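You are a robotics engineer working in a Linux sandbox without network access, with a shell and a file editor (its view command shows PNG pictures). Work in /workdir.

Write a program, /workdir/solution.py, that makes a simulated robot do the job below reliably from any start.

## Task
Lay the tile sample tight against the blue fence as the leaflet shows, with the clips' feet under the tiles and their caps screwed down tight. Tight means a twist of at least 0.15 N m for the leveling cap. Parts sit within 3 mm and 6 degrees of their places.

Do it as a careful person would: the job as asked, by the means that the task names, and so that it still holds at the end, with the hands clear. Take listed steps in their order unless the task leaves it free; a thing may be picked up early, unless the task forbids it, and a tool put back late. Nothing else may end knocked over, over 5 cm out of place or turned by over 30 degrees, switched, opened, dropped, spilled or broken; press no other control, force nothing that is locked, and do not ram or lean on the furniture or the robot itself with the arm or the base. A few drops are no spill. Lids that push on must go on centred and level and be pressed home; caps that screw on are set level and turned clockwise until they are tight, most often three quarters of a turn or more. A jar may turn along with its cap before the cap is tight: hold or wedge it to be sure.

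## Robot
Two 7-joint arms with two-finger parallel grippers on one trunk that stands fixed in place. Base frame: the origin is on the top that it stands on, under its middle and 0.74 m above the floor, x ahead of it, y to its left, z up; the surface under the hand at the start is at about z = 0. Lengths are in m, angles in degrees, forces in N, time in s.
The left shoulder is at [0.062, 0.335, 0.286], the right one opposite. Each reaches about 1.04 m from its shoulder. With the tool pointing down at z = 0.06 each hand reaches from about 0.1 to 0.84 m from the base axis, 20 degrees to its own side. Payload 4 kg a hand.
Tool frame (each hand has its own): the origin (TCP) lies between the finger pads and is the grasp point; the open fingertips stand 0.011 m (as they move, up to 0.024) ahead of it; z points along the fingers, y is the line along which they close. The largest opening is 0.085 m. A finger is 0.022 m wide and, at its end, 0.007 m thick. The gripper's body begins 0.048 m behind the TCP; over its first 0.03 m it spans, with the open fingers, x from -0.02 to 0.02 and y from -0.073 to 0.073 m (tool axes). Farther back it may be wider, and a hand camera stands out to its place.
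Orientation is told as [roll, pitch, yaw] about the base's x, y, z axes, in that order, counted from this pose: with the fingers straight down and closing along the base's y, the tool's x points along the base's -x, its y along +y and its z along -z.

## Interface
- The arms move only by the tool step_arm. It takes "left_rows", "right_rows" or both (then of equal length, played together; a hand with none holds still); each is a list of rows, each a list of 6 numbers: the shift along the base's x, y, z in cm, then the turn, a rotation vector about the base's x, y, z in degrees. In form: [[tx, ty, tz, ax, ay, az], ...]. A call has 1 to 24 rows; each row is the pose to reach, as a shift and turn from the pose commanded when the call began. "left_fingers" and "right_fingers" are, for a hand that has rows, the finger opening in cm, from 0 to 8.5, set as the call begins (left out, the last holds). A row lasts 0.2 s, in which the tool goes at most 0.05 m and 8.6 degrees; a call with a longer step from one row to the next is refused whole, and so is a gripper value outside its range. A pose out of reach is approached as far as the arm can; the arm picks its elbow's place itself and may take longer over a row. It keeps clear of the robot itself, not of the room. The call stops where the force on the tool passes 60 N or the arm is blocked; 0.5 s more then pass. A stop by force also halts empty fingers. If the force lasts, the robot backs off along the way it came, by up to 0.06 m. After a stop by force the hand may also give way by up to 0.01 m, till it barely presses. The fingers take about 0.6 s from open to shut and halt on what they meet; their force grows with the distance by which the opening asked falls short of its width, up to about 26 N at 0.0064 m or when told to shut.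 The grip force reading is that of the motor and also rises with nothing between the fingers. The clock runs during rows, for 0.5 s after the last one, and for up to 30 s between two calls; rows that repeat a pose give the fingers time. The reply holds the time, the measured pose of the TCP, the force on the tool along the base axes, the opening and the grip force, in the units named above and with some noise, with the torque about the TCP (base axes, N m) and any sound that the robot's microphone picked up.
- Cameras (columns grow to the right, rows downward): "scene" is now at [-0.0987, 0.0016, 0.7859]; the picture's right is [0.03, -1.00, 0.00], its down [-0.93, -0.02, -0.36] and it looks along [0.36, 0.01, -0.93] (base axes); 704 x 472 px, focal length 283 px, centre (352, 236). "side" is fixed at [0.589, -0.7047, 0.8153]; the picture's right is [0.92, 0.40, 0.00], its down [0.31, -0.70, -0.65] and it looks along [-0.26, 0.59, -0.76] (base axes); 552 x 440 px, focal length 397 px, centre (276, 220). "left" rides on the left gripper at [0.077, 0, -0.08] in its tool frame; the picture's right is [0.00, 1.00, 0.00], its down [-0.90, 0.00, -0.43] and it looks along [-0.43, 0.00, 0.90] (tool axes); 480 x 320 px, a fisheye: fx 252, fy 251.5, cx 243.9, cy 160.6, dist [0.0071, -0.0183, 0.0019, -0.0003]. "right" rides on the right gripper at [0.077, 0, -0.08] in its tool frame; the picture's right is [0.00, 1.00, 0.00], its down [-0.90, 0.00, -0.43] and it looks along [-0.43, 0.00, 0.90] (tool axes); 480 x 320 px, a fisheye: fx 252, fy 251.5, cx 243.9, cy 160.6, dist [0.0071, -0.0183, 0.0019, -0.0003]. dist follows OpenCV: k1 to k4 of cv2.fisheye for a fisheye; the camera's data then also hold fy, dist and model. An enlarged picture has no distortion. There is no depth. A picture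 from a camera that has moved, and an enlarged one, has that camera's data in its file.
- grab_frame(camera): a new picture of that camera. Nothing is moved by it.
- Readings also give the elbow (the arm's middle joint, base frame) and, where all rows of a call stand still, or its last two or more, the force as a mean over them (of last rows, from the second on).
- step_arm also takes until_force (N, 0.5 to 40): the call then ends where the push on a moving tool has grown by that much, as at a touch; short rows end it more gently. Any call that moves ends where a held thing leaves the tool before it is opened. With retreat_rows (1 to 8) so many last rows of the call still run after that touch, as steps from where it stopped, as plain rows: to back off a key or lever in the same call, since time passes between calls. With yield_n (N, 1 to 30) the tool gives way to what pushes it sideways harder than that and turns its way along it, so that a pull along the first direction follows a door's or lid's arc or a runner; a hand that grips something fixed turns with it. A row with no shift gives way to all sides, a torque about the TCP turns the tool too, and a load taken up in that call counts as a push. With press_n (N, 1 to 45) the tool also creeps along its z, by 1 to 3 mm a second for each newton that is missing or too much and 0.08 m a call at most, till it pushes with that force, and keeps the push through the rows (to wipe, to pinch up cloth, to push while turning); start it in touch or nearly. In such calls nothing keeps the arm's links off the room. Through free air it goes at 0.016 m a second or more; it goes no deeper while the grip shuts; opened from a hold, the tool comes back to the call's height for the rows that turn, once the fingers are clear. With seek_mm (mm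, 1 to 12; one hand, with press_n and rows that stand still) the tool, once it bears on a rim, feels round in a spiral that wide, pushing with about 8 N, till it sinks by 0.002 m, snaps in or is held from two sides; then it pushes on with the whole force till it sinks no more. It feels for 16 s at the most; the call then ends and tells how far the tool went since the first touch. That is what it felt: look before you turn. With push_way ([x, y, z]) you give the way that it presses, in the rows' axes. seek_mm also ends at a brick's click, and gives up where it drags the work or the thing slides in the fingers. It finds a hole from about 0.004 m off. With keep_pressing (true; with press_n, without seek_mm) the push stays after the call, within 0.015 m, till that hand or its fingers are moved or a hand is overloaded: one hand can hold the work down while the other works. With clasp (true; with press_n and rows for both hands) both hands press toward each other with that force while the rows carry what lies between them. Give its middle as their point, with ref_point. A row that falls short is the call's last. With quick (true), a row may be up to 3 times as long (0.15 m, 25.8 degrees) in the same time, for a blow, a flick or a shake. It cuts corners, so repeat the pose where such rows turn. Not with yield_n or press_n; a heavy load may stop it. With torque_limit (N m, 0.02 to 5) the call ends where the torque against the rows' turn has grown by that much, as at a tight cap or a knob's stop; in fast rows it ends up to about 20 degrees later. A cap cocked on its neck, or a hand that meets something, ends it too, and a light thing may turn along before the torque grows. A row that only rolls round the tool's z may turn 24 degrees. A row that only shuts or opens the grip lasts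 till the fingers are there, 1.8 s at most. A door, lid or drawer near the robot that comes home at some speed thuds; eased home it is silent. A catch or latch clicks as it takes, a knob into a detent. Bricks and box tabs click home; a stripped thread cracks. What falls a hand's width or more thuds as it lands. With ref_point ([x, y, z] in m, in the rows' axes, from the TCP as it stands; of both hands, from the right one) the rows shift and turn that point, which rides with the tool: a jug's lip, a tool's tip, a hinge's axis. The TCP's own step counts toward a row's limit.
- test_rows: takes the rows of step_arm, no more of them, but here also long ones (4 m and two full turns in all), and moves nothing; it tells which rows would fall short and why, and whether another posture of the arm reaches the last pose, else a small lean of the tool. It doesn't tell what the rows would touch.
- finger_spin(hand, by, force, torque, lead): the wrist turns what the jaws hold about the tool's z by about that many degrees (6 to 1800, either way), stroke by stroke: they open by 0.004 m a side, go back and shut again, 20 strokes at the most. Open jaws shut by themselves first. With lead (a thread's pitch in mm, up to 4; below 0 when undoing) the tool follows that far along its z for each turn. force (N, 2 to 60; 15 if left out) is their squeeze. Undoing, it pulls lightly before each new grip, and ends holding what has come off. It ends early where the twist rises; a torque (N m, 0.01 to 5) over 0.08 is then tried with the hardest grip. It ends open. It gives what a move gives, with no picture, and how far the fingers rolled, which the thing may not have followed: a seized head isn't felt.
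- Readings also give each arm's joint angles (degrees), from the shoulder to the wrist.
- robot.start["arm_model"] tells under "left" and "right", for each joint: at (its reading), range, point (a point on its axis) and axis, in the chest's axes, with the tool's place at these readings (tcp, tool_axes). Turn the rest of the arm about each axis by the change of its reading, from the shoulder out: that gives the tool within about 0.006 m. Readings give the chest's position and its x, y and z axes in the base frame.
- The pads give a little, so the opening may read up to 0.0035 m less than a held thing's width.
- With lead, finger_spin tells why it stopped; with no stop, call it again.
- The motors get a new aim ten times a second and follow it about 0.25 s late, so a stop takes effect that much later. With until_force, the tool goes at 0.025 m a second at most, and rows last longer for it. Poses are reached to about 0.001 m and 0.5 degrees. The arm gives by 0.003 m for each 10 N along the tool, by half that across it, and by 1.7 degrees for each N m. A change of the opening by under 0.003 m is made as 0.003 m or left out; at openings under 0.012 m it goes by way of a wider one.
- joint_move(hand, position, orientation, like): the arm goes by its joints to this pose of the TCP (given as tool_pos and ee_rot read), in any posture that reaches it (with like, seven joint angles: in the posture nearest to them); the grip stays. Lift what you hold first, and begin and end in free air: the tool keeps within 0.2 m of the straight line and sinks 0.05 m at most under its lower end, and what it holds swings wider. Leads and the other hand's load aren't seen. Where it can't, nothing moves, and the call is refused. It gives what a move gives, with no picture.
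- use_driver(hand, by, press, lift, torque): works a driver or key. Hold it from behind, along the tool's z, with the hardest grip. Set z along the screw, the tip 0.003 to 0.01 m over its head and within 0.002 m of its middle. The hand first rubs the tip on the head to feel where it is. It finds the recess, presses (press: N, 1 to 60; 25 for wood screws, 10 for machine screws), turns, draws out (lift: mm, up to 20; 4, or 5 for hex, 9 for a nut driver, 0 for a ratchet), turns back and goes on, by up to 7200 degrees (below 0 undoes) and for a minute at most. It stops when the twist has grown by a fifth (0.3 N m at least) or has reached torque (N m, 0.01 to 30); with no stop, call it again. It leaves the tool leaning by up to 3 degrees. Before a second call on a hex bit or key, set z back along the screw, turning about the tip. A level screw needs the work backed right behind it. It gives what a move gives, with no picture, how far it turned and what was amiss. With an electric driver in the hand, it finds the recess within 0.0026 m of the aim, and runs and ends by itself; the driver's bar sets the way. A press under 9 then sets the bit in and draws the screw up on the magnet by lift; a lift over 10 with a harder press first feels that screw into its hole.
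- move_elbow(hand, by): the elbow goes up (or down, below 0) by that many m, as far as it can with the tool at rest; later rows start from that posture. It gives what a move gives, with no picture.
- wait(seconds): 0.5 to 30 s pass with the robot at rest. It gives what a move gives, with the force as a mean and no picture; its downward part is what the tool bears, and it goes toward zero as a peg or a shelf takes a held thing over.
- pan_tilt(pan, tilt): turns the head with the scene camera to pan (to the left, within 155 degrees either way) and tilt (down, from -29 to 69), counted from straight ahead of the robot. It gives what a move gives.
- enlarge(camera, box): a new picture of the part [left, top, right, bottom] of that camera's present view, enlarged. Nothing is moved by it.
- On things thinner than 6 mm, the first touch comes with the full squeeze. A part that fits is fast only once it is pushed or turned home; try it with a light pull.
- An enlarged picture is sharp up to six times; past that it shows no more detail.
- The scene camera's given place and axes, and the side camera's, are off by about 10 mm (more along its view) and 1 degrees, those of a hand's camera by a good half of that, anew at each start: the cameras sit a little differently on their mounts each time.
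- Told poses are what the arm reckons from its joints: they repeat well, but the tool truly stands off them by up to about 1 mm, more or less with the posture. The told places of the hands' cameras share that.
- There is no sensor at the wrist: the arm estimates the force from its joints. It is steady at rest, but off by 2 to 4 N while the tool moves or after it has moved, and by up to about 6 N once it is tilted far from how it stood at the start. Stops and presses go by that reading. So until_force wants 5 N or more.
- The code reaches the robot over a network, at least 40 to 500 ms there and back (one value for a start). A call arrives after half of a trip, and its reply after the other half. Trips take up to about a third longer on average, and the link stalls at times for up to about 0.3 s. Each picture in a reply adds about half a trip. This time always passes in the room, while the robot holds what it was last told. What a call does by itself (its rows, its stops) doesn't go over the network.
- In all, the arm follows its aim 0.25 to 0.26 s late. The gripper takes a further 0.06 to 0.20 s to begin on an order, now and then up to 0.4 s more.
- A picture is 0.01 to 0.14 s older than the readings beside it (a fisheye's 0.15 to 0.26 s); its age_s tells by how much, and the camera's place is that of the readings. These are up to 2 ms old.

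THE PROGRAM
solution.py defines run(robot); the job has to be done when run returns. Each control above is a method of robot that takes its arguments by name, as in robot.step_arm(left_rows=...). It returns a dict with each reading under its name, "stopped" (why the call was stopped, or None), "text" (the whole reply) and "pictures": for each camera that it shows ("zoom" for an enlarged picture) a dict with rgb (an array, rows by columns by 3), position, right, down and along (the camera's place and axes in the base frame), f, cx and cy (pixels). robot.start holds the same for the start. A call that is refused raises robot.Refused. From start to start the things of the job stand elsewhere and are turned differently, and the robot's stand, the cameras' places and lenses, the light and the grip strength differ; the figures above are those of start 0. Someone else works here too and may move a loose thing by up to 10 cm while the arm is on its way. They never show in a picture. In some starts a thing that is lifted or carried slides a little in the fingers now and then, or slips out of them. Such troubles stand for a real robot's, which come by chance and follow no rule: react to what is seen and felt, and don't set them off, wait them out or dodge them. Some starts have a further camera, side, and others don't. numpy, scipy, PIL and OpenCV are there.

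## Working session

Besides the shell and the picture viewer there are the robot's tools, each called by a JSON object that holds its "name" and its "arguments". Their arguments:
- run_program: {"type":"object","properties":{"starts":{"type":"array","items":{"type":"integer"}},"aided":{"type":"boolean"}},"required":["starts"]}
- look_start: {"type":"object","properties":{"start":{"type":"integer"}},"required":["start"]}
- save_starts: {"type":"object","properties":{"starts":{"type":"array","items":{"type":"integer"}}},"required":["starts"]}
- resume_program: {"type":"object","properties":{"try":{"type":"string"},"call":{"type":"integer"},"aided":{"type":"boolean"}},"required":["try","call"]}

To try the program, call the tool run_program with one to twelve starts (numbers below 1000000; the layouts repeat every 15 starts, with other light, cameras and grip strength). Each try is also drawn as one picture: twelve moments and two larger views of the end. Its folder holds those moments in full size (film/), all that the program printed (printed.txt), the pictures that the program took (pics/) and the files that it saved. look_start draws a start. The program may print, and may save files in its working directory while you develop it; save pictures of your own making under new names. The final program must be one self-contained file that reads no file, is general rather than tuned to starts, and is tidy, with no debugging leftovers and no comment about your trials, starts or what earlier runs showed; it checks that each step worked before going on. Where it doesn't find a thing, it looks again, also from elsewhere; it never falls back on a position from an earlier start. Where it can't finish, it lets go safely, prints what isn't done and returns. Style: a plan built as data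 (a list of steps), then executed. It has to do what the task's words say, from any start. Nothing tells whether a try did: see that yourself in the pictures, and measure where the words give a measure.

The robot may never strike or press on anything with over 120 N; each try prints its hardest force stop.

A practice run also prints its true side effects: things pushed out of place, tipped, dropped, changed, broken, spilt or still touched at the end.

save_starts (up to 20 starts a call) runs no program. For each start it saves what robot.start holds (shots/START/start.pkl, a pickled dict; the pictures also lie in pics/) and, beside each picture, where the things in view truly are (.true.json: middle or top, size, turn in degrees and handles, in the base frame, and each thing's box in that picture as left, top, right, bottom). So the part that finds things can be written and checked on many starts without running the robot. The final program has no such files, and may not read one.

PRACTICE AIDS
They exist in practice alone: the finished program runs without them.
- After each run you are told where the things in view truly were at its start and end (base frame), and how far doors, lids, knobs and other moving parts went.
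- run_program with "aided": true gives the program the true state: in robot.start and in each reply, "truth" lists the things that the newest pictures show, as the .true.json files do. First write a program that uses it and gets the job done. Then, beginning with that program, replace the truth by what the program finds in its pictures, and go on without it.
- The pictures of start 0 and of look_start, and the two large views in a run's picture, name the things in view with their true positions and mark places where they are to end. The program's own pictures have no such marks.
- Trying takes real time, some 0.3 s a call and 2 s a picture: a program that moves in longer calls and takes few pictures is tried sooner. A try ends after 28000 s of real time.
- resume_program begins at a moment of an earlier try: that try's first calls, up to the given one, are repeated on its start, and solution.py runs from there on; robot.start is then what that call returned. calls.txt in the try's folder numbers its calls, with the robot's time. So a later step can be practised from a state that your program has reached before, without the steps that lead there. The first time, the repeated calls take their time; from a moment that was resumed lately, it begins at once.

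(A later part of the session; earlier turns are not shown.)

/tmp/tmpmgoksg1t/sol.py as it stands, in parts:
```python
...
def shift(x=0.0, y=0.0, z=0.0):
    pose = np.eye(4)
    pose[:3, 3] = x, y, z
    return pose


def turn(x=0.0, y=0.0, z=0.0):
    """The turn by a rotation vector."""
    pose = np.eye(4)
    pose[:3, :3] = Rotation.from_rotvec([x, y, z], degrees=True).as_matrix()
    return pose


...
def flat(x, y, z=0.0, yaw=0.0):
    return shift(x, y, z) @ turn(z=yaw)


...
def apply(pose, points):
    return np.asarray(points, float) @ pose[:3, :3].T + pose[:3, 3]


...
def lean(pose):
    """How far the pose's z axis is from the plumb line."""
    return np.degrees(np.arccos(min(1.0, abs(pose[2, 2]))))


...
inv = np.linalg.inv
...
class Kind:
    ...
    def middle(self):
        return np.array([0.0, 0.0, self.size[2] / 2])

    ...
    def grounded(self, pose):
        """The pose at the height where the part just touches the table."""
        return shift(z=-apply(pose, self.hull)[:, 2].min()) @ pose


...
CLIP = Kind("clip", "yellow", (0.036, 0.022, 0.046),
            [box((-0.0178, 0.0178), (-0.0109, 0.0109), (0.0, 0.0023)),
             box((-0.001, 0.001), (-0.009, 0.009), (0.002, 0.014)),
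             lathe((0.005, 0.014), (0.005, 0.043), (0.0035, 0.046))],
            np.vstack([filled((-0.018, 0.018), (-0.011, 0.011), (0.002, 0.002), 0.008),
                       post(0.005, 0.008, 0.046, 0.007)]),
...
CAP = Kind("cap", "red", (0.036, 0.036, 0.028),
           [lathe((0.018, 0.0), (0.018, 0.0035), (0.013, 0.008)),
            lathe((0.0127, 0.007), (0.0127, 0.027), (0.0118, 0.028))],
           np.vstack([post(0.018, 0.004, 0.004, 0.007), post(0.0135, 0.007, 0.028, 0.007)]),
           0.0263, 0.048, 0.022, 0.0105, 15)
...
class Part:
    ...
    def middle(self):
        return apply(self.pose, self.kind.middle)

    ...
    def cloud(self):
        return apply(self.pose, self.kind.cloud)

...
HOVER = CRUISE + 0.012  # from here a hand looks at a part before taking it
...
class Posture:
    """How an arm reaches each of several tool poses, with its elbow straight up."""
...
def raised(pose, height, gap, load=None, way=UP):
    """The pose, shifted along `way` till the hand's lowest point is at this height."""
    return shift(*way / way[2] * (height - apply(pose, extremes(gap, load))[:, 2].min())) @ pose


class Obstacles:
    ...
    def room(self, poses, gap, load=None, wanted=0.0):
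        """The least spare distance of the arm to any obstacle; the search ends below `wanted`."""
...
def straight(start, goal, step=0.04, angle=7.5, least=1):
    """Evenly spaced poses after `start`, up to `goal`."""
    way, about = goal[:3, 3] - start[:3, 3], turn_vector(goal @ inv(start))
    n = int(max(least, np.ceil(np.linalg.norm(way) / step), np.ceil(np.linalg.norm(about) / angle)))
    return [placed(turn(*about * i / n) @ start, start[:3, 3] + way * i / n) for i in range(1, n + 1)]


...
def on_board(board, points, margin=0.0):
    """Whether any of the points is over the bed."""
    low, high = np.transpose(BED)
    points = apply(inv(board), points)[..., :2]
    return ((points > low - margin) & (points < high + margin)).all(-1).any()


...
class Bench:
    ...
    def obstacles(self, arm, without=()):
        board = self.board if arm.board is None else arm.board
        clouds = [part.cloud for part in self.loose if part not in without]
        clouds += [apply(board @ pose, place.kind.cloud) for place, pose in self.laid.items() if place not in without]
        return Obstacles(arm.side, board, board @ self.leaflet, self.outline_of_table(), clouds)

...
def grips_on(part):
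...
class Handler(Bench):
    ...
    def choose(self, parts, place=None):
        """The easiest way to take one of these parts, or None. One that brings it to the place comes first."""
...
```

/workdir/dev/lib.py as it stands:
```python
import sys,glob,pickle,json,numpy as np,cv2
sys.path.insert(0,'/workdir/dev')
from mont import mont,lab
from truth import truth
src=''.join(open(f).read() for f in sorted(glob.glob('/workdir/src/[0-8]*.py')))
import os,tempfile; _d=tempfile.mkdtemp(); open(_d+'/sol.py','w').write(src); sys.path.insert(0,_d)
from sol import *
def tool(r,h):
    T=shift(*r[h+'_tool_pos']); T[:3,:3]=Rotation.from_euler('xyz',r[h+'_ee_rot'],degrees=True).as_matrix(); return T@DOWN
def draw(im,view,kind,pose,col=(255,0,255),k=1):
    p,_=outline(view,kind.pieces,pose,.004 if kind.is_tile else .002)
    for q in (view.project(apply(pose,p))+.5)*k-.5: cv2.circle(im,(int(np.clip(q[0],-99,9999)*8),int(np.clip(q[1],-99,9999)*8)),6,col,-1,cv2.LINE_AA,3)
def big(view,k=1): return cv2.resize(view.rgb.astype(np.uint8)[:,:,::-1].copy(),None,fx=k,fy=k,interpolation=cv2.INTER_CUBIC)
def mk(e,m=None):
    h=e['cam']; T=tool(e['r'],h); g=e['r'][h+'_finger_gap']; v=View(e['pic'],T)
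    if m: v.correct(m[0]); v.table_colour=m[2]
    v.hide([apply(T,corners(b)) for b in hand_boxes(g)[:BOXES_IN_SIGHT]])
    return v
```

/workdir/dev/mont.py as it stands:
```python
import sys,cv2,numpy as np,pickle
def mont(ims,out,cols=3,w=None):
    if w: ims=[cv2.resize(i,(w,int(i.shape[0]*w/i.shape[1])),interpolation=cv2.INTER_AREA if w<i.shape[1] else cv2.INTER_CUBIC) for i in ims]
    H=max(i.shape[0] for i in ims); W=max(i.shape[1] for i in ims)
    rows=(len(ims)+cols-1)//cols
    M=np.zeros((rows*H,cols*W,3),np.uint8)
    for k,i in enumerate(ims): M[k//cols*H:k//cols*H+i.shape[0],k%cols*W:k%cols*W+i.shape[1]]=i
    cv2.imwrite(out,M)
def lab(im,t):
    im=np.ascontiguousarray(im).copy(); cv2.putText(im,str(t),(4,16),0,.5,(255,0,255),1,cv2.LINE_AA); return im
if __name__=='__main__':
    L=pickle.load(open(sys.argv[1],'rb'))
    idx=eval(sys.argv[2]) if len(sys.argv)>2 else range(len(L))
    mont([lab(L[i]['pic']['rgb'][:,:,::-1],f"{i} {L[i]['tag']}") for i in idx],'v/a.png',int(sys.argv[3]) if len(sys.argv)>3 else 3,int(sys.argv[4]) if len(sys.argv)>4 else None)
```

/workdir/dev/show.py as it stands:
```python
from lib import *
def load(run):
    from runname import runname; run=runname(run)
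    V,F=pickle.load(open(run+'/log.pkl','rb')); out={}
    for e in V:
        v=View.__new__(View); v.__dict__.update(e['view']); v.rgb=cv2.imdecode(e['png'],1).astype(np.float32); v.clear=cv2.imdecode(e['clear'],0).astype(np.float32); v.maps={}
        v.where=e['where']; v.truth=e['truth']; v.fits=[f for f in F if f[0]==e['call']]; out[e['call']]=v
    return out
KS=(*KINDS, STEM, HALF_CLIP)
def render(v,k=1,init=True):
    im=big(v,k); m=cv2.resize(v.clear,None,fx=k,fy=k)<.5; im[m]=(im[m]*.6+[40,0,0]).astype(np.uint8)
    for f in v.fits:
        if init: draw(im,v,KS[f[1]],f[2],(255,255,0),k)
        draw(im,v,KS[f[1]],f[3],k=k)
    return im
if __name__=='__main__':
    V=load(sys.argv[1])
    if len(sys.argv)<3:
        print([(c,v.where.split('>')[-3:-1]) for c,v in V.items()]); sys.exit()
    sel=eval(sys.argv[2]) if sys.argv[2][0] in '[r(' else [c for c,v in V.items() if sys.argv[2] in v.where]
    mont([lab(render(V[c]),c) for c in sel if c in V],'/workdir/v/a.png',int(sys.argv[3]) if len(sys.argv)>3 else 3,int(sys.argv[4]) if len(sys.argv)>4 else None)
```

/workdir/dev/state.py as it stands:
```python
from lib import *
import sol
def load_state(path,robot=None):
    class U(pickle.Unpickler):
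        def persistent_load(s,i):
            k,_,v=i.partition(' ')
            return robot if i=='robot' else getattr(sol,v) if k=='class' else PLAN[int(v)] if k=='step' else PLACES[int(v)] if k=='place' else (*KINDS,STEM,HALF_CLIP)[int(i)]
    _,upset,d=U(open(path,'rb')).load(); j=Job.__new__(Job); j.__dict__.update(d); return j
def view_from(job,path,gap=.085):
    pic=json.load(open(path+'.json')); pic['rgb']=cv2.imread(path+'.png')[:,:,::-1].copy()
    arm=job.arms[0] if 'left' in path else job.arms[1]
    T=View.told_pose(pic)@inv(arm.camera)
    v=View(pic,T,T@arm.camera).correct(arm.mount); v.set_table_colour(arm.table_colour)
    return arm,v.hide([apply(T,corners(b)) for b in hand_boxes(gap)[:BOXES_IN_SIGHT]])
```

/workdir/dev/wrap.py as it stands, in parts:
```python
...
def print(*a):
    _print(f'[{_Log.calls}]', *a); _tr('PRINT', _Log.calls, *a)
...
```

{"name": "run_program", "arguments": {"starts": [66,67,68,69,70,71], "aided": true}}

```text
start 66: the program ran to its end; ended at 1448 s after 934 calls; force stops 0; side effects: none; picture: runs/055_start66/film.png
truly, at the start (base frame, m): short green floor tile middle [0.309, 0.423, 0.005], turned 91.0 degrees; short green floor tile middle [0.484, 0.527, 0.005], turned -137.0 degrees; short green floor tile middle [0.615, 0.372, 0.005], turned -113.0 degrees; short green floor tile middle [0.672, 0.613, 0.005], turned 121.0 degrees; long cream floor tile middle [0.75, 0.344, 0.005], turned 37.0 degrees; leveling clip middle [0.179, 0.072, 0.023], turned -55.0 degrees; leveling clip middle [0.054, 0.076, 0.023], turned 109.0 degrees; leveling clip middle [0.103, -0.156, 0.023], turned -82.0 degrees; leveling clip middle [0.086, -0.084, 0.023], turned 139.0 degrees; leveling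 cap middle [0.298, -0.012, 0.014], turned -173.0 degrees; leveling cap middle [0.277, -0.165, 0.014], turned -141.0 degrees; leveling cap middle [0.266, -0.082, 0.014], turned -75.0 degrees; leveling cap middle [0.023, -0.224, 0.014], turned 27.0 degrees; tile leaflet middle [0.603, -0.053, 0.133], turned -141.0 degrees
truly, at the end (base frame, m): short green floor tile middle [0.315, 0.162, 0.02], turned 45.0 degrees; short green floor tile middle [0.402, 0.252, 0.02], turned -135.0 degrees; short green floor tile middle [0.39, 0.088, 0.02], turned -135.0 degrees; short green floor tile middle [0.478, 0.177, 0.02], turned -135.0 degrees; long cream floor tile middle [0.396, 0.169, 0.02], turned 45.0 degrees; leveling clip middle [0.459, 0.195, 0.035], turned 45.0 degrees; leveling clip middle [0.334, 0.144, 0.035], turned -135.0 degrees; leveling clip middle [0.37, 0.106, 0.035], turned 45.0 degrees; leveling clip middle [0.421, 0.232, 0.035], turned -135.0 degrees; leveling cap middle [0.459, 0.195, 0.043], turned -175.0 degrees; leveling cap middle [0.505, 0.009, 0.015], turned 125.0 degrees; leveling cap middle [0.37, 0.106, 0.043], turned -47.0 degrees; leveling cap middle [0.421, 0.232, 0.041], turned -52.0 degrees; shirt leaflet middle [0.609, -0.819, 0.133], turned 135.0 degrees
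[238] Setback in "slide clip 1 under the cream tile": the clip slipped out of the fingers.
[325] Setback in "slide clip 2 under the cream tile": the clip slipped out of the fingers.
[522] Setback in "put on cap 1 and run it down": the cap slipped out of the fingers.
[685] Setback in "put on cap 3 and run it down": the cap slipped out of the fingers.
[934] Traceback (most recent call last):
  File "solution.py", line 2476, in run
    work(job)
    ~~~~^^^^^
  File "solution.py", line 2450, in work
    carry_out(job, step)
    ~~~~~~~~~^^^^^^^^^^^
  File "solution.py", line 2557, in carry_out
    try: return _carry0(job, step)
                ~~~~~~~^^^^^^^^^^^
  File "solution.py", line 2436, in carry_out
    step.action(job, *[step.place] * (step.place is not None))
    ~~~~~~~~~~~^^^^^^^^^^^^^^^^^^^^^^^^^^^^^^^^^^^^^^^^^^^^^^^
  File "solution.py", line 2268, in put_on_cap
    self.start_cap(place)
    ~~~~~~~~~~~~~~^^^^^^^
  File "solution.py", line 2285, in start_cap
    arm, landing = self.fetch(place)
                   ~~~~~~~~~~^^^^^^^
  File "solution.py", line 1982, in fetch
    grasp = self.approach(place)
  File "solution.py", line 1935, in approach
    self.search(kind, self.count(kind) + 1)
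    ~~~~~~~~~~~^^^^^^^^^^^^^^^^^^^^^^^^^^^^
  File "solution.py", line 1603, in search
    raise Trouble(f"no {kind.name} is to be found where a hand can take it")
<run_path>.Trouble: no cap is to be found where a hand can take it

[934] Giving up: no cap is to be found where a hand can take it.
[934] Not done: put on cap 4 and run it down; screw cap 1 tight; screw cap 2 tight; screw cap 3 tight; screw cap 4 tight; check the sample and clear the hands.
calls 934 sim 1447.9 real 1441 MB 267

start 67: the program ran to its end; ended at 1705 s after 1084 calls; force stops 0; side effects: none; picture: runs/055_start67/film.png
truly, at the start (base frame, m): short green floor tile middle [0.191, 0.423, 0.005], turned -151.0 degrees; short green floor tile middle [0.174, 0.581, 0.005], turned -151.0 degrees; short green floor tile middle [0.343, 0.401, 0.005], turned -89.0 degrees; short green floor tile middle [0.295, 0.572, 0.005], turned -101.0 degrees; long cream floor tile middle [0.501, 0.53, 0.005], turned 109.0 degrees; leveling clip middle [0.141, -0.085, 0.023], turned 15.0 degrees; leveling clip middle [0.13, -0.187, 0.023], turned 95.0 degrees; leveling clip middle [0.31, -0.273, 0.023], turned 146.0 degrees; leveling clip middle [0.246, -0.156, 0.023], turned 94.0 degrees; leveling cap middle [0.192, -0.088, 0.014], turned -90.0 degrees; leveling cap middle [0.373, -0.112, 0.014], turned -2.0 degrees; leveling cap middle [0.326, -0.198, 0.014], turned -54.0 degrees; leveling cap middle [0.239, -0.397, 0.014], turned -96.0 degrees; tile leaflet middle [0.569, 0.131, 0.133], turned -75.0 degrees
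truly, at the end (base frame, m): short green floor tile middle [0.257, 0.088, 0.02], turned 90.0 degrees; short green floor tile middle [0.258, 0.213, 0.02], turned 90.0 degrees; short green floor tile middle [0.363, 0.088, 0.02], turned 90.0 degrees; short green floor tile middle [0.363, 0.213, 0.02], turned 90.0 degrees; long cream floor tile middle [0.311, 0.15, 0.02], turned -90.0 degrees; leveling clip middle [0.337, 0.213, 0.035], turned 90.0 degrees; leveling clip middle [0.337, 0.087, 0.035], turned 90.0 degrees; leveling clip middle [0.283, 0.087, 0.035], turned -90.0 degrees; leveling clip middle [0.284, 0.213, 0.035], turned 90.0 degrees; leveling cap middle [0.337, 0.213, 0.041], turned -52.0 degrees; leveling cap middle [0.284, 0.213, 0.041], turned -106.0 degrees; leveling cap middle [0.337, 0.087, 0.043], turned -177.0 degrees; leveling cap middle [0.283, 0.087, 0.043], turned 76.0 degrees; tile leaflet middle [0.569, 0.131, 0.133], turned -75.0 degrees
[146] Setback in "slide clip 1 under the first row": the clip slipped out of the fingers.
[258] Setback in "slide clip 2 under the first row": the clip slipped out of the fingers.
[392] Setback in "slide clip 1 under the cream tile": the clip slipped out of the fingers.
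[517] Setback in "slide clip 2 under the cream tile": the clip slipped out of the fingers.
[725] Setback in "put on cap 2 and run it down": the cap slipped out of the fingers.
[850] Setback in "put on cap 3 and run it down": the cap slipped out of the fingers.
[972] Setback in "put on cap 4 and run it down": the cap slipped out of the fingers.
calls 1084 sim 1704.7 real 1640 MB 242

start 68: the program ran to its end; ended at 1590 s after 1034 calls; force stops 0; side effects: none; picture: runs/055_start68/film.png
truly, at the start (base frame, m): short green floor tile middle [0.187, 0.371, 0.005], turned 6.0 degrees; short green floor tile middle [0.144, 0.498, 0.005], turned 173.0 degrees; short green floor tile middle [0.317, 0.391, 0.005], turned -94.0 degrees; short green floor tile middle [0.316, 0.637, 0.005], turned 20.0 degrees; long cream floor tile middle [0.407, 0.444, 0.005], turned -100.0 degrees; leveling clip middle [0.319, -0.082, 0.023], turned 110.0 degrees; leveling clip middle [0.124, -0.147, 0.023], turned 88.0 degrees; leveling clip middle [0.291, -0.167, 0.023], turned -95.0 degrees; leveling clip middle [0.186, -0.306, 0.023], turned -40.0 degrees; leveling cap middle [0.395, -0.056, 0.014], turned 144.0 degrees; leveling cap middle [0.47, -0.132, 0.014], turned -72.0 degrees; leveling cap middle [0.388, -0.204, 0.014], turned -142.0 degrees; leveling cap middle [0.369, -0.383, 0.014], turned 151.0 degrees; tile leaflet middle [0.605, 0.239, 0.133], turned -86.0 degrees
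truly, at the end (base frame, m): short green floor tile middle [0.257, 0.213, 0.02], turned -90.0 degrees; short green floor tile middle [0.254, 0.088, 0.02], turned 90.0 degrees; short green floor tile middle [0.363, 0.088, 0.02], turned 90.0 degrees; short green floor tile middle [0.363, 0.213, 0.02], turned 90.0 degrees; long cream floor tile middle [0.31, 0.15, 0.02], turned -90.0 degrees; leveling clip middle [0.337, 0.212, 0.035], turned 90.0 degrees; leveling clip middle [0.284, 0.213, 0.035], turned 87.0 degrees; leveling clip middle [0.337, 0.087, 0.035], turned -90.0 degrees; leveling clip middle [0.282, 0.088, 0.035], turned 92.0 degrees; leveling cap middle [0.337, 0.212, 0.041], turned -160.0 degrees; leveling cap middle [0.337, 0.087, 0.041], turned 141.0 degrees; leveling cap middle [0.282, 0.088, 0.042], turned -124.0 degrees; leveling cap middle [0.284, 0.213, 0.041], turned -52.0 degrees; tile leaflet middle [0.605, 0.239, 0.133], turned -86.0 degrees
[142] Setback in "slide clip 1 under the first row": the clip slipped out of the fingers.
[205] Setback in "slide clip 1 under the first row": the clip is no longer where it was.
[330] Setback in "slide clip 2 under the first row": the clip slipped out of the fingers.
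[384] Setback in "lay the cream tile": the cream tile slipped out of the fingers.
[470] Setback in "slide clip 1 under the cream tile": the clip slipped out of the fingers.
[544] Setback in "slide clip 2 under the cream tile": the clip slipped out of the fingers.
[778] Setback in "put on cap 2 and run it down": the cap slipped out of the fingers.
[898] Setback in "put on cap 3 and run it down": the cap slipped out of the fingers.
[978] Setback in "put on cap 4 and run it down": the cap slipped out of the fingers.
calls 1034 sim 1590.2 real 1531 MB 244

start 69: the program ran to its end; ended at 1021 s after 602 calls; force stops 0; side effects: none; picture: runs/055_start69/film.png
truly, at the start (base frame, m): short green floor tile middle [0.213, 0.308, 0.005], turned 60.0 degrees; short green floor tile middle [0.127, 0.454, 0.005], turned 161.0 degrees; short green floor tile middle [0.314, 0.296, 0.005], turned -89.0 degrees; short green floor tile middle [0.266, 0.484, 0.005], turned -74.0 degrees; long cream floor tile middle [0.45, 0.415, 0.005], turned -63.0 degrees; leveling clip middle [0.196, -0.152, 0.023], turned 94.0 degrees; leveling clip middle [0.065, -0.204, 0.023], turned 27.0 degrees; leveling clip middle [0.125, -0.152, 0.023], turned -176.0 degrees; leveling clip middle [0.16, -0.331, 0.023], turned 44.0 degrees; leveling cap middle [0.363, -0.208, 0.014], turned -60.0 degrees; leveling cap middle [0.254, -0.193, 0.014], turned 168.0 degrees; leveling cap middle [0.375, -0.332, 0.014], turned 30.0 degrees; leveling cap middle [0.433, -0.425, 0.014], turned -165.0 degrees; tile leaflet middle [0.57, -0.031, 0.133], turned -77.0 degrees
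truly, at the end (base frame, m): short green floor tile middle [0.213, 0.308, 0.005], turned 60.0 degrees; short green floor tile middle [0.127, 0.454, 0.005], turned 161.0 degrees; short green floor tile middle [0.363, -0.012, 0.02], turned 90.0 degrees; short green floor tile middle [0.363, 0.113, 0.02], turned 90.0 degrees; long cream floor tile middle [0.311, 0.05, 0.02], turned 90.0 degrees; leveling clip middle [0.087, 0.013, 0.011], turned 57.0 degrees; leveling clip middle [0.337, -0.012, 0.035], turned 90.0 degrees; leveling clip middle [0.337, 0.113, 0.035], turned -90.0 degrees; leveling clip middle [0.283, 0.112, 0.035], turned 90.0 degrees; leveling cap middle [0.363, -0.208, 0.014], turned -60.0 degrees; leveling cap middle [0.254, -0.193, 0.014], turned 168.0 degrees; leveling cap middle [0.375, -0.332, 0.014], turned 30.0 degrees; leveling cap middle [0.433, -0.425, 0.014], turned -165.0 degrees
[144] Setback in "slide clip 1 under the first row": the clip slipped out of the fingers.
[203] Setback in "slide clip 2 under the first row": the clip slipped out of the fingers.
[336] Setback in "slide clip 1 under the cream tile": the clip slipped out of the fingers.
[602] Traceback (most recent call last):
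  File "solution.py", line 2476, in run
    work(job)
    ~~~~^^^^^
  File "solution.py", line 2450, in work
    carry_out(job, step)
    ~~~~~~~~~^^^^^^^^^^^
  File "solution.py", line 2557, in carry_out
    try: return _carry0(job, step)
                ~~~~~~~^^^^^^^^^^^
  File "solution.py", line 2436, in carry_out
    step.action(job, *[step.place] * (step.place is not None))
    ~~~~~~~~~~~^^^^^^^^^^^^^^^^^^^^^^^^^^^^^^^^^^^^^^^^^^^^^^^
  File "solution.py", line 2216, in set_clip
    self.slide_clip(self.stand_clip(place), place)
                    ~~~~~~~~~~~~~~~^^^^^^^
  File "solution.py", line 2229, in stand_clip
    arm, landing = self.fetch(place)
                   ~~~~~~~~~~^^^^^^^
  File "solution.py", line 1982, in fetch
    grasp = self.approach(place)
  File "solution.py", line 1935, in approach
    self.search(kind, self.count(kind) + 1)
    ~~~~~~~~~~~^^^^^^^^^^^^^^^^^^^^^^^^^^^^
  File "solution.py", line 1603, in search
    raise Trouble(f"no {kind.name} is to be found where a hand can take it")
<run_path>.Trouble: no clip is to be found where a hand can take it

[602] Giving up: no clip is to be found where a hand can take it.
[602] Not done: slide clip 2 under the cream tile; lay green tile 1 of the last row; lay green tile 2 of the last row; put on cap 1 and run it down; put on cap 2 and run it down; put on cap 3 and run it down; put on cap 4 and run it down; screw cap 1 tight; screw cap 2 tight; screw cap 3 tight; screw cap 4 tight; check the sample and clear the hands.
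calls 602 sim 1020.1 real 938 MB 247

start 70: the program ran to its end; ended at 2144 s after 1059 calls; force stops 0; side effects: none; picture: runs/055_start70/film.png
truly, at the start (base frame, m): short green floor tile middle [0.359, 0.449, 0.005], turned -170.0 degrees; short green floor tile middle [0.529, 0.578, 0.005], turned 101.0 degrees; short green floor tile middle [0.511, 0.395, 0.005], turned 50.0 degrees; short green floor tile middle [0.665, 0.477, 0.005], turned -101.0 degrees; long cream floor tile middle [0.667, 0.311, 0.005], turned 49.0 degrees; leveling clip middle [0.104, 0.15, 0.023], turned -67.0 degrees; leveling clip middle [0.171, 0.064, 0.023], turned -161.0 degrees; leveling clip middle [0.084, 0.044, 0.023], turned 36.0 degrees; leveling clip middle [0.037, -0.118, 0.023], turned 42.0 degrees; leveling cap middle [0.293, -0.001, 0.014], turned -162.0 degrees; leveling cap middle [0.268, -0.102, 0.014], turned 161.0 degrees; leveling cap middle [0.195, -0.126, 0.014], turned -143.0 degrees; leveling cap middle [0.112, -0.263, 0.014], turned 33.0 degrees; tile leaflet middle [0.575, -0.061, 0.133], turned -145.0 degrees
truly, at the end (base frame, m): short green floor tile middle [0.313, 0.163, 0.02], turned 44.0 degrees; short green floor tile middle [0.478, 0.176, 0.02], turned -135.0 degrees; short green floor tile middle [0.39, 0.088, 0.02], turned 45.0 degrees; short green floor tile middle [0.403, 0.25, 0.02], turned 45.0 degrees; long cream floor tile middle [0.396, 0.169, 0.02], turned 45.0 degrees; leveling clip middle [0.422, 0.232, 0.035], turned 45.0 degrees; leveling clip middle [0.459, 0.195, 0.035], turned -135.0 degrees; leveling clip middle [0.333, 0.144, 0.035], turned -138.0 degrees; leveling clip middle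 [0.37, 0.106, 0.035], turned -135.0 degrees; leveling cap middle [0.459, 0.195, 0.041], turned 23.0 degrees; leveling cap middle [0.37, 0.106, 0.041], turned -14.0 degrees; leveling cap middle [0.422, 0.232, 0.041], turned -84.0 degrees; leveling cap middle [0.333, 0.144, 0.041], turned 134.0 degrees; tile leaflet middle [0.575, -0.061, 0.133], turned -145.0 degrees
[144] Setback in "slide clip 1 under the first row": the clip slipped out of the fingers.
[221] Setback in "slide clip 2 under the first row": the clip slipped out of the fingers.
[353] Setback in "slide clip 2 under the cream tile": the clip slipped out of the fingers.
[575] Setback in "put on cap 1 and run it down": the cap slipped out of the fingers.
[671] Setback in "put on cap 2 and run it down": the cap slipped out of the fingers.
[786] Setback in "put on cap 3 and run it down": the cap slipped out of the fingers.
[943] Setback in "put on cap 4 and run it down": the cap slipped out of the fingers.
calls 1059 sim 2143.4 real 1931 MB 248

start 71: the program ran to its end; ended at 1462 s after 820 calls; force stops 0; side effects: none; picture: runs/055_start71/film.png
truly, at the start (base frame, m): short green floor tile middle [0.085, 0.153, 0.005], turned -5.0 degrees; short green floor tile middle [0.201, 0.476, 0.005], turned -52.0 degrees; short green floor tile middle [0.255, 0.307, 0.005], turned -78.0 degrees; short green floor tile middle [0.335, 0.467, 0.005], turned -82.0 degrees; long cream floor tile middle [0.419, 0.427, 0.005], turned -88.0 degrees; leveling clip middle [0.111, -0.164, 0.023], turned 31.0 degrees; leveling clip middle [0.216, -0.23, 0.023], turned 42.0 degrees; leveling clip middle [0.329, -0.303, 0.023], turned -147.0 degrees; leveling clip middle [0.319, -0.387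, 0.023], turned -51.0 degrees; leveling cap middle [0.441, -0.117, 0.014], turned -157.0 degrees; leveling cap middle [0.354, -0.244, 0.014], turned -97.0 degrees; leveling cap middle [0.497, -0.208, 0.014], turned -126.0 degrees; leveling cap middle [0.451, -0.414, 0.014], turned -165.0 degrees; tile leaflet middle [0.612, 0.105, 0.133], turned -96.0 degrees
truly, at the end (base frame, m): short green floor tile middle [0.363, -0.012, 0.02], turned 90.0 degrees; short green floor tile middle [0.256, -0.012, 0.02], turned 90.0 degrees; short green floor tile middle [0.257, 0.113, 0.02], turned -90.0 degrees; short green floor tile middle [0.363, 0.113, 0.02], turned 90.0 degrees; long cream floor tile middle [0.31, 0.05, 0.02], turned 90.0 degrees; leveling clip middle [0.284, 0.112, 0.035], turned 90.0 degrees; leveling clip middle [0.283, -0.013, 0.035], turned 90.0 degrees; leveling clip middle [0.337, 0.112, 0.035], turned -90.0 degrees; leveling clip middle [0.337, -0.013, 0.035], turned 90.0 degrees; leveling cap middle [0.337, 0.112, 0.041], turned -115.0 degrees; leveling cap middle [0.283, -0.013, 0.041], turned -135.0 degrees; leveling cap middle [0.284, 0.112, 0.041], turned 3.0 degrees; leveling cap middle [0.337, -0.013, 0.041], turned 128.0 degrees; tile leaflet middle [0.612, 0.105, 0.133], turned -96.0 degrees
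[148] Setback in "slide clip 1 under the first row": the clip slipped out of the fingers.
[241] Setback in "lay the cream tile": the cream tile is no longer where it was.
[302] Setback in "slide clip 1 under the cream tile": the clip slipped out of the fingers.
[514] Setback in "put on cap 1 and run it down": the cap slipped out of the fingers.
[615] Setback in "put on cap 2 and run it down": the cap slipped out of the fingers.
[748] Setback in "put on cap 4 and run it down": the cap slipped out of the fingers.
calls 820 sim 1461.7 real 1381 MB 243
```

```bash
cd /workdir && for s in 66 69; do grep "TAKE\|=====\|INJECT\|PRINT\|EXAMINED" runs/055_start$s/trace.txt | cut -c1-170| tail -24 | grep -v "step [1-9] lay"; echo; done; python3 - <<'E'
import cv2,sys; sys.path.insert(0,'dev')
from mont import *
a=[cv2.imread(f'runs/055_start{s}/film.png')[600:] for s in (66,69)]
mont(a,'v/a.png',1)
E
```

```text
TAKE 595 left ('ca', [0.56, 0.119, 0.014]) lean 0 slant 0 width 0.0263 opening 0.048 direct True
===== step 11 put on cap 2 and run it down call 629 t 946 real 913
TAKE 634 left ('ca', [0.266, -0.083, 0.014]) lean 0 slant 0 width 0.0263 opening 0.048 direct True
===== step 12 put on cap 3 and run it down call 670 t 1019 real 1007
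TAKE 674 left ('ca', [0.277, -0.166, 0.014]) lean 0 slant 0 width 0.0263 opening 0.048 direct True
INJECT 683 cap 23 37
PRINT 685 Setback in "put on cap 3 and run it down": the cap slipped out of the fingers.
===== recover call 685 t 1042 real 1029
EXAMINED 712 cap [0.504, 0.013, 0.02] [('ca', [0.505, 0.008, 0.017], 101)] [] truth ([0.505, 0.009, 0.015], 100)
===== step 3 slide clip 1 under the first row call 718 t 1099 real 1086
===== step 4 slide clip 2 under the first row call 718 t 1099 real 1086
===== step 6 slide clip 1 under the cream tile call 734 t 1118 real 1107
===== step 7 slide clip 2 under the cream tile call 734 t 1118 real 1107
===== step 12 put on cap 3 and run it down call 756 t 1139 real 1132
TAKE 760 left ('ca', [0.023, -0.225, 0.014]) lean 12 slant 12 width 0.0263 opening 0.048 direct True
===== step 13 put on cap 4 and run it down call 801 t 1229 real 1231
PRINT 934 Traceback (most recent call last):
PRINT 934 Giving up: no cap is to be found where a hand can take it.
PRINT 934 Not done: put on cap 4 and run it down; screw cap 1 tight; screw cap 2 tight; screw cap 3 tight; screw cap 4 tight; check the sample and clear the hands.

TAKE 291 left ('cr', [0.451, 0.414, 0.005]) lean 0 slant 0 width 0.0496 opening 0.068 direct True
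===== step 6 slide clip 1 under the cream tile call 322 t 532 real 487
TAKE 325 left ('cl', [0.159, -0.33, 0.023]) lean 12 slant 12 width 0.0097 opening 0.034 direct True
INJECT 334 clip 11 13
PRINT 336 Setback in "slide clip 1 under the cream tile": the clip slipped out of the fingers.
===== recover call 336 t 553 real 506
EXAMINED 350 clip [0.251, 0.131, 0.02] [('cl', [0.256, 0.132, 0.024], 99)] [] truth ([0.257, 0.131, 0.023], 99)
TAKE 352 left ('cl', [0.256, 0.132, 0.024], 99) lean 40 slant 59 width 0.0097 opening 0.030 direct False
EXAMINED 380 clip [0.599, 0.404, 0.02] [('cl', [0.6, 0.402, 0.023])] [] truth ([0.601, 0.402, 0.023], 0)
===== step 3 slide clip 1 under the first row call 386 t 632 real 580
===== step 4 slide clip 2 under the first row call 386 t 632 real 580
===== step 6 slide clip 1 under the cream tile call 389 t 634 real 582
TAKE 392 left ('cl', [0.6, 0.402, 0.023]) lean 0 slant 0 width 0.0097 opening 0.034 direct True
===== step 7 slide clip 2 under the cream tile call 412 t 665 real 609
EXAMINED 480 clip [0.085, 0.017, 0.02] [('cl', [0.087, 0.014, 0.011], 107)] [] truth ([0.087, 0.013, 0.011], 107)
EXAMINED 493 clip [0.07, 0.027, 0.02] [('cl', [0.087, 0.014, 0.01], 108)] [] truth ([0.087, 0.013, 0.011], 107)
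EXAMINED 503 cap [0.067, 0.027, 0.02] [] [] truth ([0.254, -0.193, 0.014], 0)
PRINT 602 Traceback (most recent call last):
PRINT 602 Giving up: no clip is to be found where a hand can take it.
PRINT 602 Not done: slide clip 2 under the cream tile; lay green tile 1 of the last row; lay green tile 2 of the last row; put on cap 1 and run it down; put on cap 2 and 
```

View /workdir/v/a.png

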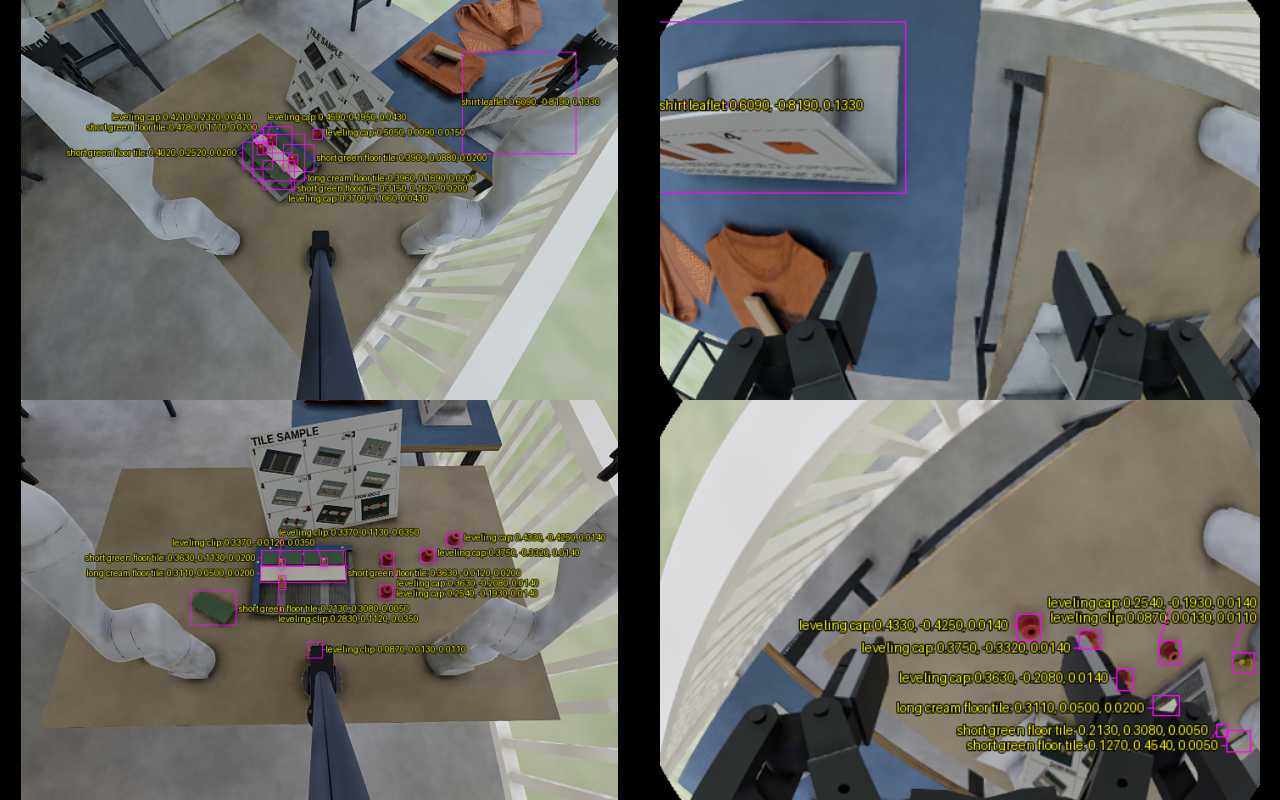

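```bash
cd /workdir && grep "TAKE\|=====\|INJECT\|PRINT\|EXAMINED\|   laid" runs/055_start69/trace.txt | cut -c1-330| sed -n 8,52p | grep -v "step [1-2] lay"; python3 dev/show.py 55.69 | tr ')' '\n' | awk -F'[(,]' '$3>140 && $3<260' | tr '\n' ' '
```

```text
   laid [('gr', [-1.4, -0.0, 0.0], 0.1), ('gr', [-1.3, -0.5, 0.0], -0.1)] loose [('gr', [0.212, 0.309, 0.005]), ('cr', [0.448, 0.415, 0.005]), ('gr', [0.128, 0.454, 0.005]), ('cl', [0.196, -0.152, 0.023]), ('cl', [0.16, -0.33, 0.023]), ('cl', [0.124, -0.152, 0.023]), ('cl', [0.065, -0.204, 0.023]), ('ca', [0.433, -0.422, 0.014])
===== step 3 slide clip 1 under the first row call 131 t 222 real 188
TAKE 134 left ('cl', [0.196, -0.151, 0.023]) lean 0 slant 0 width 0.0097 opening 0.034 direct True
INJECT 142 clip 2 8
   laid [('gr', [-1.4, -0.0, 0.0], 0.1), ('gr', [-1.3, -0.5, 0.0], -0.1)] loose [('cl', [0.16, -0.329, 0.023]), ('cl', [0.125, -0.15, 0.023]), ('ca', [0.254, -0.192, 0.014]), ('gr', [0.212, 0.309, 0.005]), ('cr', [0.448, 0.415, 0.005]), ('gr', [0.128, 0.454, 0.005]), ('cl', [0.065, -0.204, 0.023]), ('ca', [0.433, -0.422, 0.014])
PRINT 144 Setback in "slide clip 1 under the first row": the clip slipped out of the fingers.
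===== recover call 144 t 239 real 204
EXAMINED 158 clip [0.083, 0.017, 0.02] [('cl', [0.087, 0.014, 0.011], 107)] [] truth ([0.087, 0.013, 0.011], 107)
   laid [('gr', [-1.1, 0.3, 0.0], -0.1), ('gr', [-1.3, -0.5, 0.0], -0.1)] loose [('cl', [0.124, -0.15, 0.023]), ('cl', [0.065, -0.202, 0.023]), ('ca', [0.253, -0.191, 0.014]), ('cl', [0.16, -0.329, 0.023]), ('gr', [0.212, 0.309, 0.005]), ('cr', [0.448, 0.415, 0.005]), ('gr', [0.128, 0.454, 0.005]), ('ca', [0.433, -0.422, 0.014])
   laid [('gr', [-1.1, 0.3, 0.0], -0.1), ('gr', [-1.2, -0.2, 0.0], -0.0)] loose [('cl', [0.124, -0.15, 0.023]), ('cl', [0.065, -0.202, 0.023]), ('ca', [0.253, -0.191, 0.014]), ('cl', [0.16, -0.329, 0.023]), ('gr', [0.212, 0.309, 0.005]), ('cr', [0.448, 0.415, 0.005]), ('gr', [0.128, 0.454, 0.005]), ('ca', [0.433, -0.422, 0.014])
===== step 3 slide clip 1 under the first row call 165 t 276 real 238
TAKE 168 left ('cl', [0.125, -0.151, 0.023]) lean 0 slant 0 width 0.0097 opening 0.034 direct True
   laid [('gr', [-1.2, -0.2, 0.0], -0.0), ('cl', [0.1, -0.2, 0.0], -0.0)] loose [('cl', [0.065, -0.203, 0.023]), ('ca', [0.254, -0.192, 0.014]), ('cl', [0.16, -0.329, 0.023]), ('gr', [0.212, 0.309, 0.005]), ('cr', [0.448, 0.415, 0.005]), ('gr', [0.128, 0.454, 0.005]), ('ca', [0.433, -0.422, 0.014]), ('ca', [0.374, -0.331, 0.014]
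===== step 4 slide clip 2 under the first row call 187 t 306 real 264
TAKE 191 left ('cl', [0.066, -0.202, 0.023]) lean 12 slant 12 width 0.0097 opening 0.034 direct True
INJECT 201 clip 9 10
   laid [('gr', [-1.2, -0.2, 0.0], -0.0), ('cl', [0.1, -0.2, 0.0], -0.0)] loose [('cl', [0.16, -0.329, 0.023]), ('ca', [0.254, -0.191, 0.014]), ('gr', [0.212, 0.309, 0.005]), ('cr', [0.448, 0.415, 0.005]), ('gr', [0.128, 0.454, 0.005]), ('ca', [0.433, -0.422, 0.014]), ('ca', [0.374, -0.331, 0.014]), ('ca', [0.363, -0.207, 0.014]
PRINT 203 Setback in "slide clip 2 under the first row": the clip slipped out of the fingers.
===== recover call 203 t 334 real 289
EXAMINED 216 clip [0.276, 0.01, 0.02] [('cl', [0.273, 0.013, 0.027], 105)] [] truth ([0.273, 0.014, 0.026], 105)
TAKE 222 right ('cl', [0.273, 0.013, 0.027], 105) lean 48 slant 57 width 0.0097 opening 0.030 direct False
EXAMINED 254 clip [0.598, -0.318, 0.02] [('cl', [0.599, -0.32, 0.023])] [] truth ([0.6, -0.32, 0.023], 0)
   laid [('gr', [-1.2, -0.2, 0.0], -0.0), ('cl', [0.1, -0.2, 0.0], -0.0)] loose [('ca', [0.375, -0.332, 0.014]), ('ca', [0.433, -0.424, 0.014]), ('ca', [0.253, -0.192, 0.014]), ('ca', [0.361, -0.206, 0.014]), ('cl', [0.16, -0.329, 0.023]), ('gr', [0.212, 0.309, 0.005]), ('cr', [0.448, 0.415, 0.005]), ('gr', [0.128, 0.454, 0.005]
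   laid [('gr', [-0.2, -0.3, 0.0], -0.1), ('cl', [0.1, -0.2, 0.0], -0.0)] loose [('ca', [0.375, -0.332, 0.014]), ('ca', [0.433, -0.424, 0.014]), ('ca', [0.253, -0.192, 0.014]), ('ca', [0.361, -0.206, 0.014]), ('cl', [0.16, -0.329, 0.023]), ('gr', [0.212, 0.309, 0.005]), ('cr', [0.448, 0.415, 0.005]), ('gr', [0.128, 0.454, 0.005]
===== step 3 slide clip 1 under the first row call 260 t 435 real 396
   laid [('gr', [-0.2, -0.3, 0.0], -0.1), ('cl', [1.1, -0.3, 0.0], 0.1)] loose [('ca', [0.375, -0.332, 0.014]), ('ca', [0.433, -0.424, 0.014]), ('ca', [0.253, -0.192, 0.014]), ('ca', [0.361, -0.206, 0.014]), ('cl', [0.16, -0.329, 0.023]), ('gr', [0.212, 0.309, 0.005]), ('cr', [0.448, 0.415, 0.005]), ('gr', [0.128, 0.454, 0.005])
===== step 4 slide clip 2 under the first row call 263 t 437 real 399
TAKE 267 right ('cl', [0.6, -0.32, 0.023]) lean 0 slant 0 width 0.0097 opening 0.034 direct True
   laid [('cl', [1.1, -0.3, 0.0], 0.1), ('cl', [0.2, -0.2, 0.0], -0.3)] loose [('ca', [0.433, -0.424, 0.014]), ('ca', [0.375, -0.332, 0.014]), ('ca', [0.253, -0.192, 0.014]), ('ca', [0.361, -0.206, 0.014]), ('cl', [0.16, -0.329, 0.023]), ('gr', [0.212, 0.309, 0.005]), ('cr', [0.448, 0.415, 0.005]), ('gr', [0.128, 0.454, 0.005]),
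===== step 5 lay the cream tile call 286 t 472 real 431
TAKE 291 left ('cr', [0.451, 0.414, 0.005]) lean 0 slant 0 width 0.0496 opening 0.068 direct True
   laid [('cl', [0.2, -0.2, 0.0], -0.3), ('cr', [-0.9, -0.8, 0.0], 0.1)] loose [('ca', [0.433, -0.424, 0.014]), ('ca', [0.375, -0.332, 0.014]), ('ca', [0.253, -0.192, 0.014]), ('ca', [0.361, -0.206, 0.014]), ('cl', [0.16, -0.329, 0.023]), ('gr', [0.212, 0.309, 0.005]), ('gr', [0.128, 0.454, 0.005]), ('cl', [0.087, 0.014, 0.011],
===== step 6 slide clip 1 under the cream tile call 322 t 532 real 487
TAKE 325 left ('cl', [0.159, -0.33, 0.023]) lean 12 slant 12 width 0.0097 opening 0.034 direct True
INJECT 334 clip 11 13
   laid [('cl', [0.2, -0.2, 0.0], -0.3), ('cr', [-0.9, -0.8, 0.0], 0.1)] loose [('ca', [0.253, -0.193, 0.014]), ('ca', [0.433, -0.424, 0.014]), ('ca', [0.375, -0.332, 0.014]), ('ca', [0.361, -0.206, 0.014]), ('gr', [0.212, 0.309, 0.005]), ('gr', [0.128, 0.454, 0.005]), ('cl', [0.087, 0.014, 0.011], 107)]
PRINT 336 Setback in "slide clip 1 under the cream tile": the clip slipped out of the fingers.
===== recover call 336 t 553 real 506
EXAMINED 350 clip [0.251, 0.131, 0.02] [('cl', [0.256, 0.132, 0.024], 99)] [] truth ([0.257, 0.131, 0.023], 99)
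TAKE 352 left ('cl', [0.256, 0.132, 0.024], 99) lean 40 slant 59 width 0.0097 opening 0.030 direct False
EXAMINED 380 clip [0.599, 0.404, 0.02] [('cl', [0.6, 0.402, 0.023])] [] truth ([0.601, 0.402, 0.023], 0)
, (148, ['take_stock', 'picture'] , (151, ['study', 'picture'] , (154, ['study', 'picture'] , (158, ['study', 'picture'] , (162, ['inspect_tiles', 'picture'] , (165, ['inspect_tiles', 'picture'] , (168, ['look', 'picture'] , (170, ['close_view', 'picture'] , (176, ['close_view', 'picture'] , (187, ['close_view', 'picture'] , (191, ['look', 'picture'] , (193, ['close_view', 'picture'] , (207, ['take_stock', 'picture'] , (210, ['study', 'picture'] , (213, ['study', 'picture'] , (216, ['study', 'picture'] , (224, ['close_view', 'picture'] , (232, ['close_view', 'picture'] , (236, ['close_view', 'picture'] , (243, ['take_stock', 'picture'] , (246, ['study', 'picture'] , (250, ['study', 'picture'] , (254, ['study', 'picture'] , (257, ['inspect_tiles', 'picture'] 
```

```bash
cd /workdir && grep "^=====" runs/055_start66/trace.txt | tail -2; grep "^=====" runs/055_start69/trace.txt | tail -1; cat > dev/t66.py <<'E'
from state import *
import time,sol
for path in ('runs/055_start66/state_801.pkl','runs/055_start69/state_412.pkl'):
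    j=load_state(path)
    p=next(p for p in j.loose if not p.stands)
    print(p.kind.name,p.middle.round(3),'axis',p.pose[:3,2].round(2),'x',p.pose[:3,0].round(2),'in leaflet frame',apply(inv(j.board@j.leaflet),p.middle).round(3),(inv(j.board@j.leaflet)@p.pose)[:3,2].round(2), 'min x',apply(inv(j.board@j.leaflet),p.cloud)[:,0].min())
    grips=grips_on(p); res=[]
    for arm in j.arms:
        ob=j.obstacles(arm,[p])
        for g in grips:
            pose=p.pose@g.pose; P=Posture(arm.side,pose)
            if P.possible.all():
                path=[pose]+straight(pose,raised(pose,HOVER,g.opening),.012)
                res.append((round(ob.room(path,g.opening,wanted=-1)*1000,1),arm.side,round(lean(pose)),g.width,round(g.opening,3),round(g.drawback,1),bool(Posture(arm.side,path).possible.all())))
    print(len(grips),len(res),sorted(res,reverse=True)[:6])
E
python3 dev/t66.py
```

```text
===== step 12 put on cap 3 and run it down call 756 t 1139 real 1132
===== step 13 put on cap 4 and run it down call 801 t 1229 real 1231
===== step 7 slide clip 2 under the cream tile call 412 t 665 real 609
cap [0.505 0.008 0.017] axis [-0.74 -0.65 -0.18] x [ 0.18 -0.46  0.87] in leaflet frame [0.016 0.033 0.017] [-0.01  0.98 -0.18] min x -0.0022880105138874396
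480 634 [(np.float64(-1.3), 'right', 57, 0.028, 0.039, np.float64(20.8), True), (np.float64(-1.6), 'right', 57, 0.028, 0.048, np.float64(20.3), True), (np.float64(-1.9), 'left', 19, 0.028, 0.048, np.float64(15.1), True), (np.float64(-1.9), 'left', 19, 0.028, 0.048, np.float64(15.1), False), (np.float64(-2.9), 'right', 49, 0.028, 0.039, np.float64(19.4), True), (np.float64(-3.1), 'left', 26, 0.028, 0.048, np.float64(15.3), True)]
clip [0.087 0.014 0.011] axis [ 0.8  -0.53 -0.3 ] x [ 0.25 -0.16  0.95] in leaflet frame [ 0.369 -0.146  0.011] [-0.67  0.68 -0.3 ] min x 0.3503897411819684
360 556 [(np.float64(-11.5), 'left', 56, 0.0097, 0.021, np.float64(11.6), True), (np.float64(-11.6), 'left', 48, 0.0097, 0.021, np.float64(11.6), True), (np.float64(-12.0), 'right', 58, 0.0023, 0.022, np.float64(20.3), True), (np.float64(-12.0), 'right', 58, 0.0023, 0.022, np.float64(19.7), True), (np.float64(-12.0), 'right', 58, 0.0023, 0.022, np.float64(19.4), True), (np.float64(-12.0), 'right', 58, 0.0023, 0.013, np.float64(20.8), True)]
```

```bash
cd /workdir && cat > dev/cover.py <<'E'
# share of lying small parts, near obstacles, that have a grasp
from state import *
import time
j=load_state(sys.argv[1]); j.loose=[p for p in j.loose if p.stands]
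R=np.random.default_rng(1); t=time.time(); ob=j.obstacles(j.arms[0]); low=ob.points[:,2]<.03
tree=cKDTree(ob.points[low,:2])
for kind in (CLIP,CAP):
    n=bad=0; out=[]
    while n<int(sys.argv[2]):
        side=min((kind.grounded(turn(*np.eye(3)[ax]*a)@shift(*-kind.middle)) for ax in [R.integers(2)] for a in range(90,115)),key=lambda p:apply(p,kind.middle)[2])
        q=Part(kind,flat(*apply(j.board,[R.uniform(-.14,.36),R.uniform(-.12,.38),0])[:2],0,R.uniform(0,360))@side)
        d,i=tree.query(q.cloud[:,:2]); d=d-np.where(ob.margins[low][i]>.04,.045,0)
        lf=apply(inv(j.board@j.leaflet),q.cloud)
        if on_board(j.board,q.cloud) or ((lf[:,0]<0)&(abs(lf[:,1])<.21)).any() or np.linalg.norm(q.cloud[:,:2],axis=1).min()<.05: continue
        edge=on_board(j.board,q.cloud,.006)
        if not (edge or .002<d.min()<.012) or d.min()<.002: continue
        n+=1; j.loose.append(q)
        if j.choose([q]) is None: out.append((apply(inv(j.board),q.middle)[:2]*100).round().astype(int).tolist())
        j.loose.remove(q)
    print(kind.name,n,'bad',len(out),out,round(time.time()-t),flush=True)
E
(timeout 550 python3 dev/cover.py runs/055_start69/state_412.pkl 40 > /tmp/c1 & timeout 550 python3 dev/cover.py runs/055_start66/state_801.pkl 40 > /tmp/c2; wait); cat /tmp/c1 /tmp/c2
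```

```text
clip 40 bad 3 [[-12, 0], [-4, 1], [31, 19]] 24
cap 40 bad 8 [[-4, 9], [-11, -2], [-5, 16], [-10, 37], [29, -10], [29, -10], [32, 21], [33, 12]] 60
clip 40 bad 2 [[35, 26], [-13, 37]] 30
cap 40 bad 7 [[-11, 20], [-10, 34], [-13, -7], [-11, 19], [-10, 31], [-11, 9], [-13, -9]] 74
```

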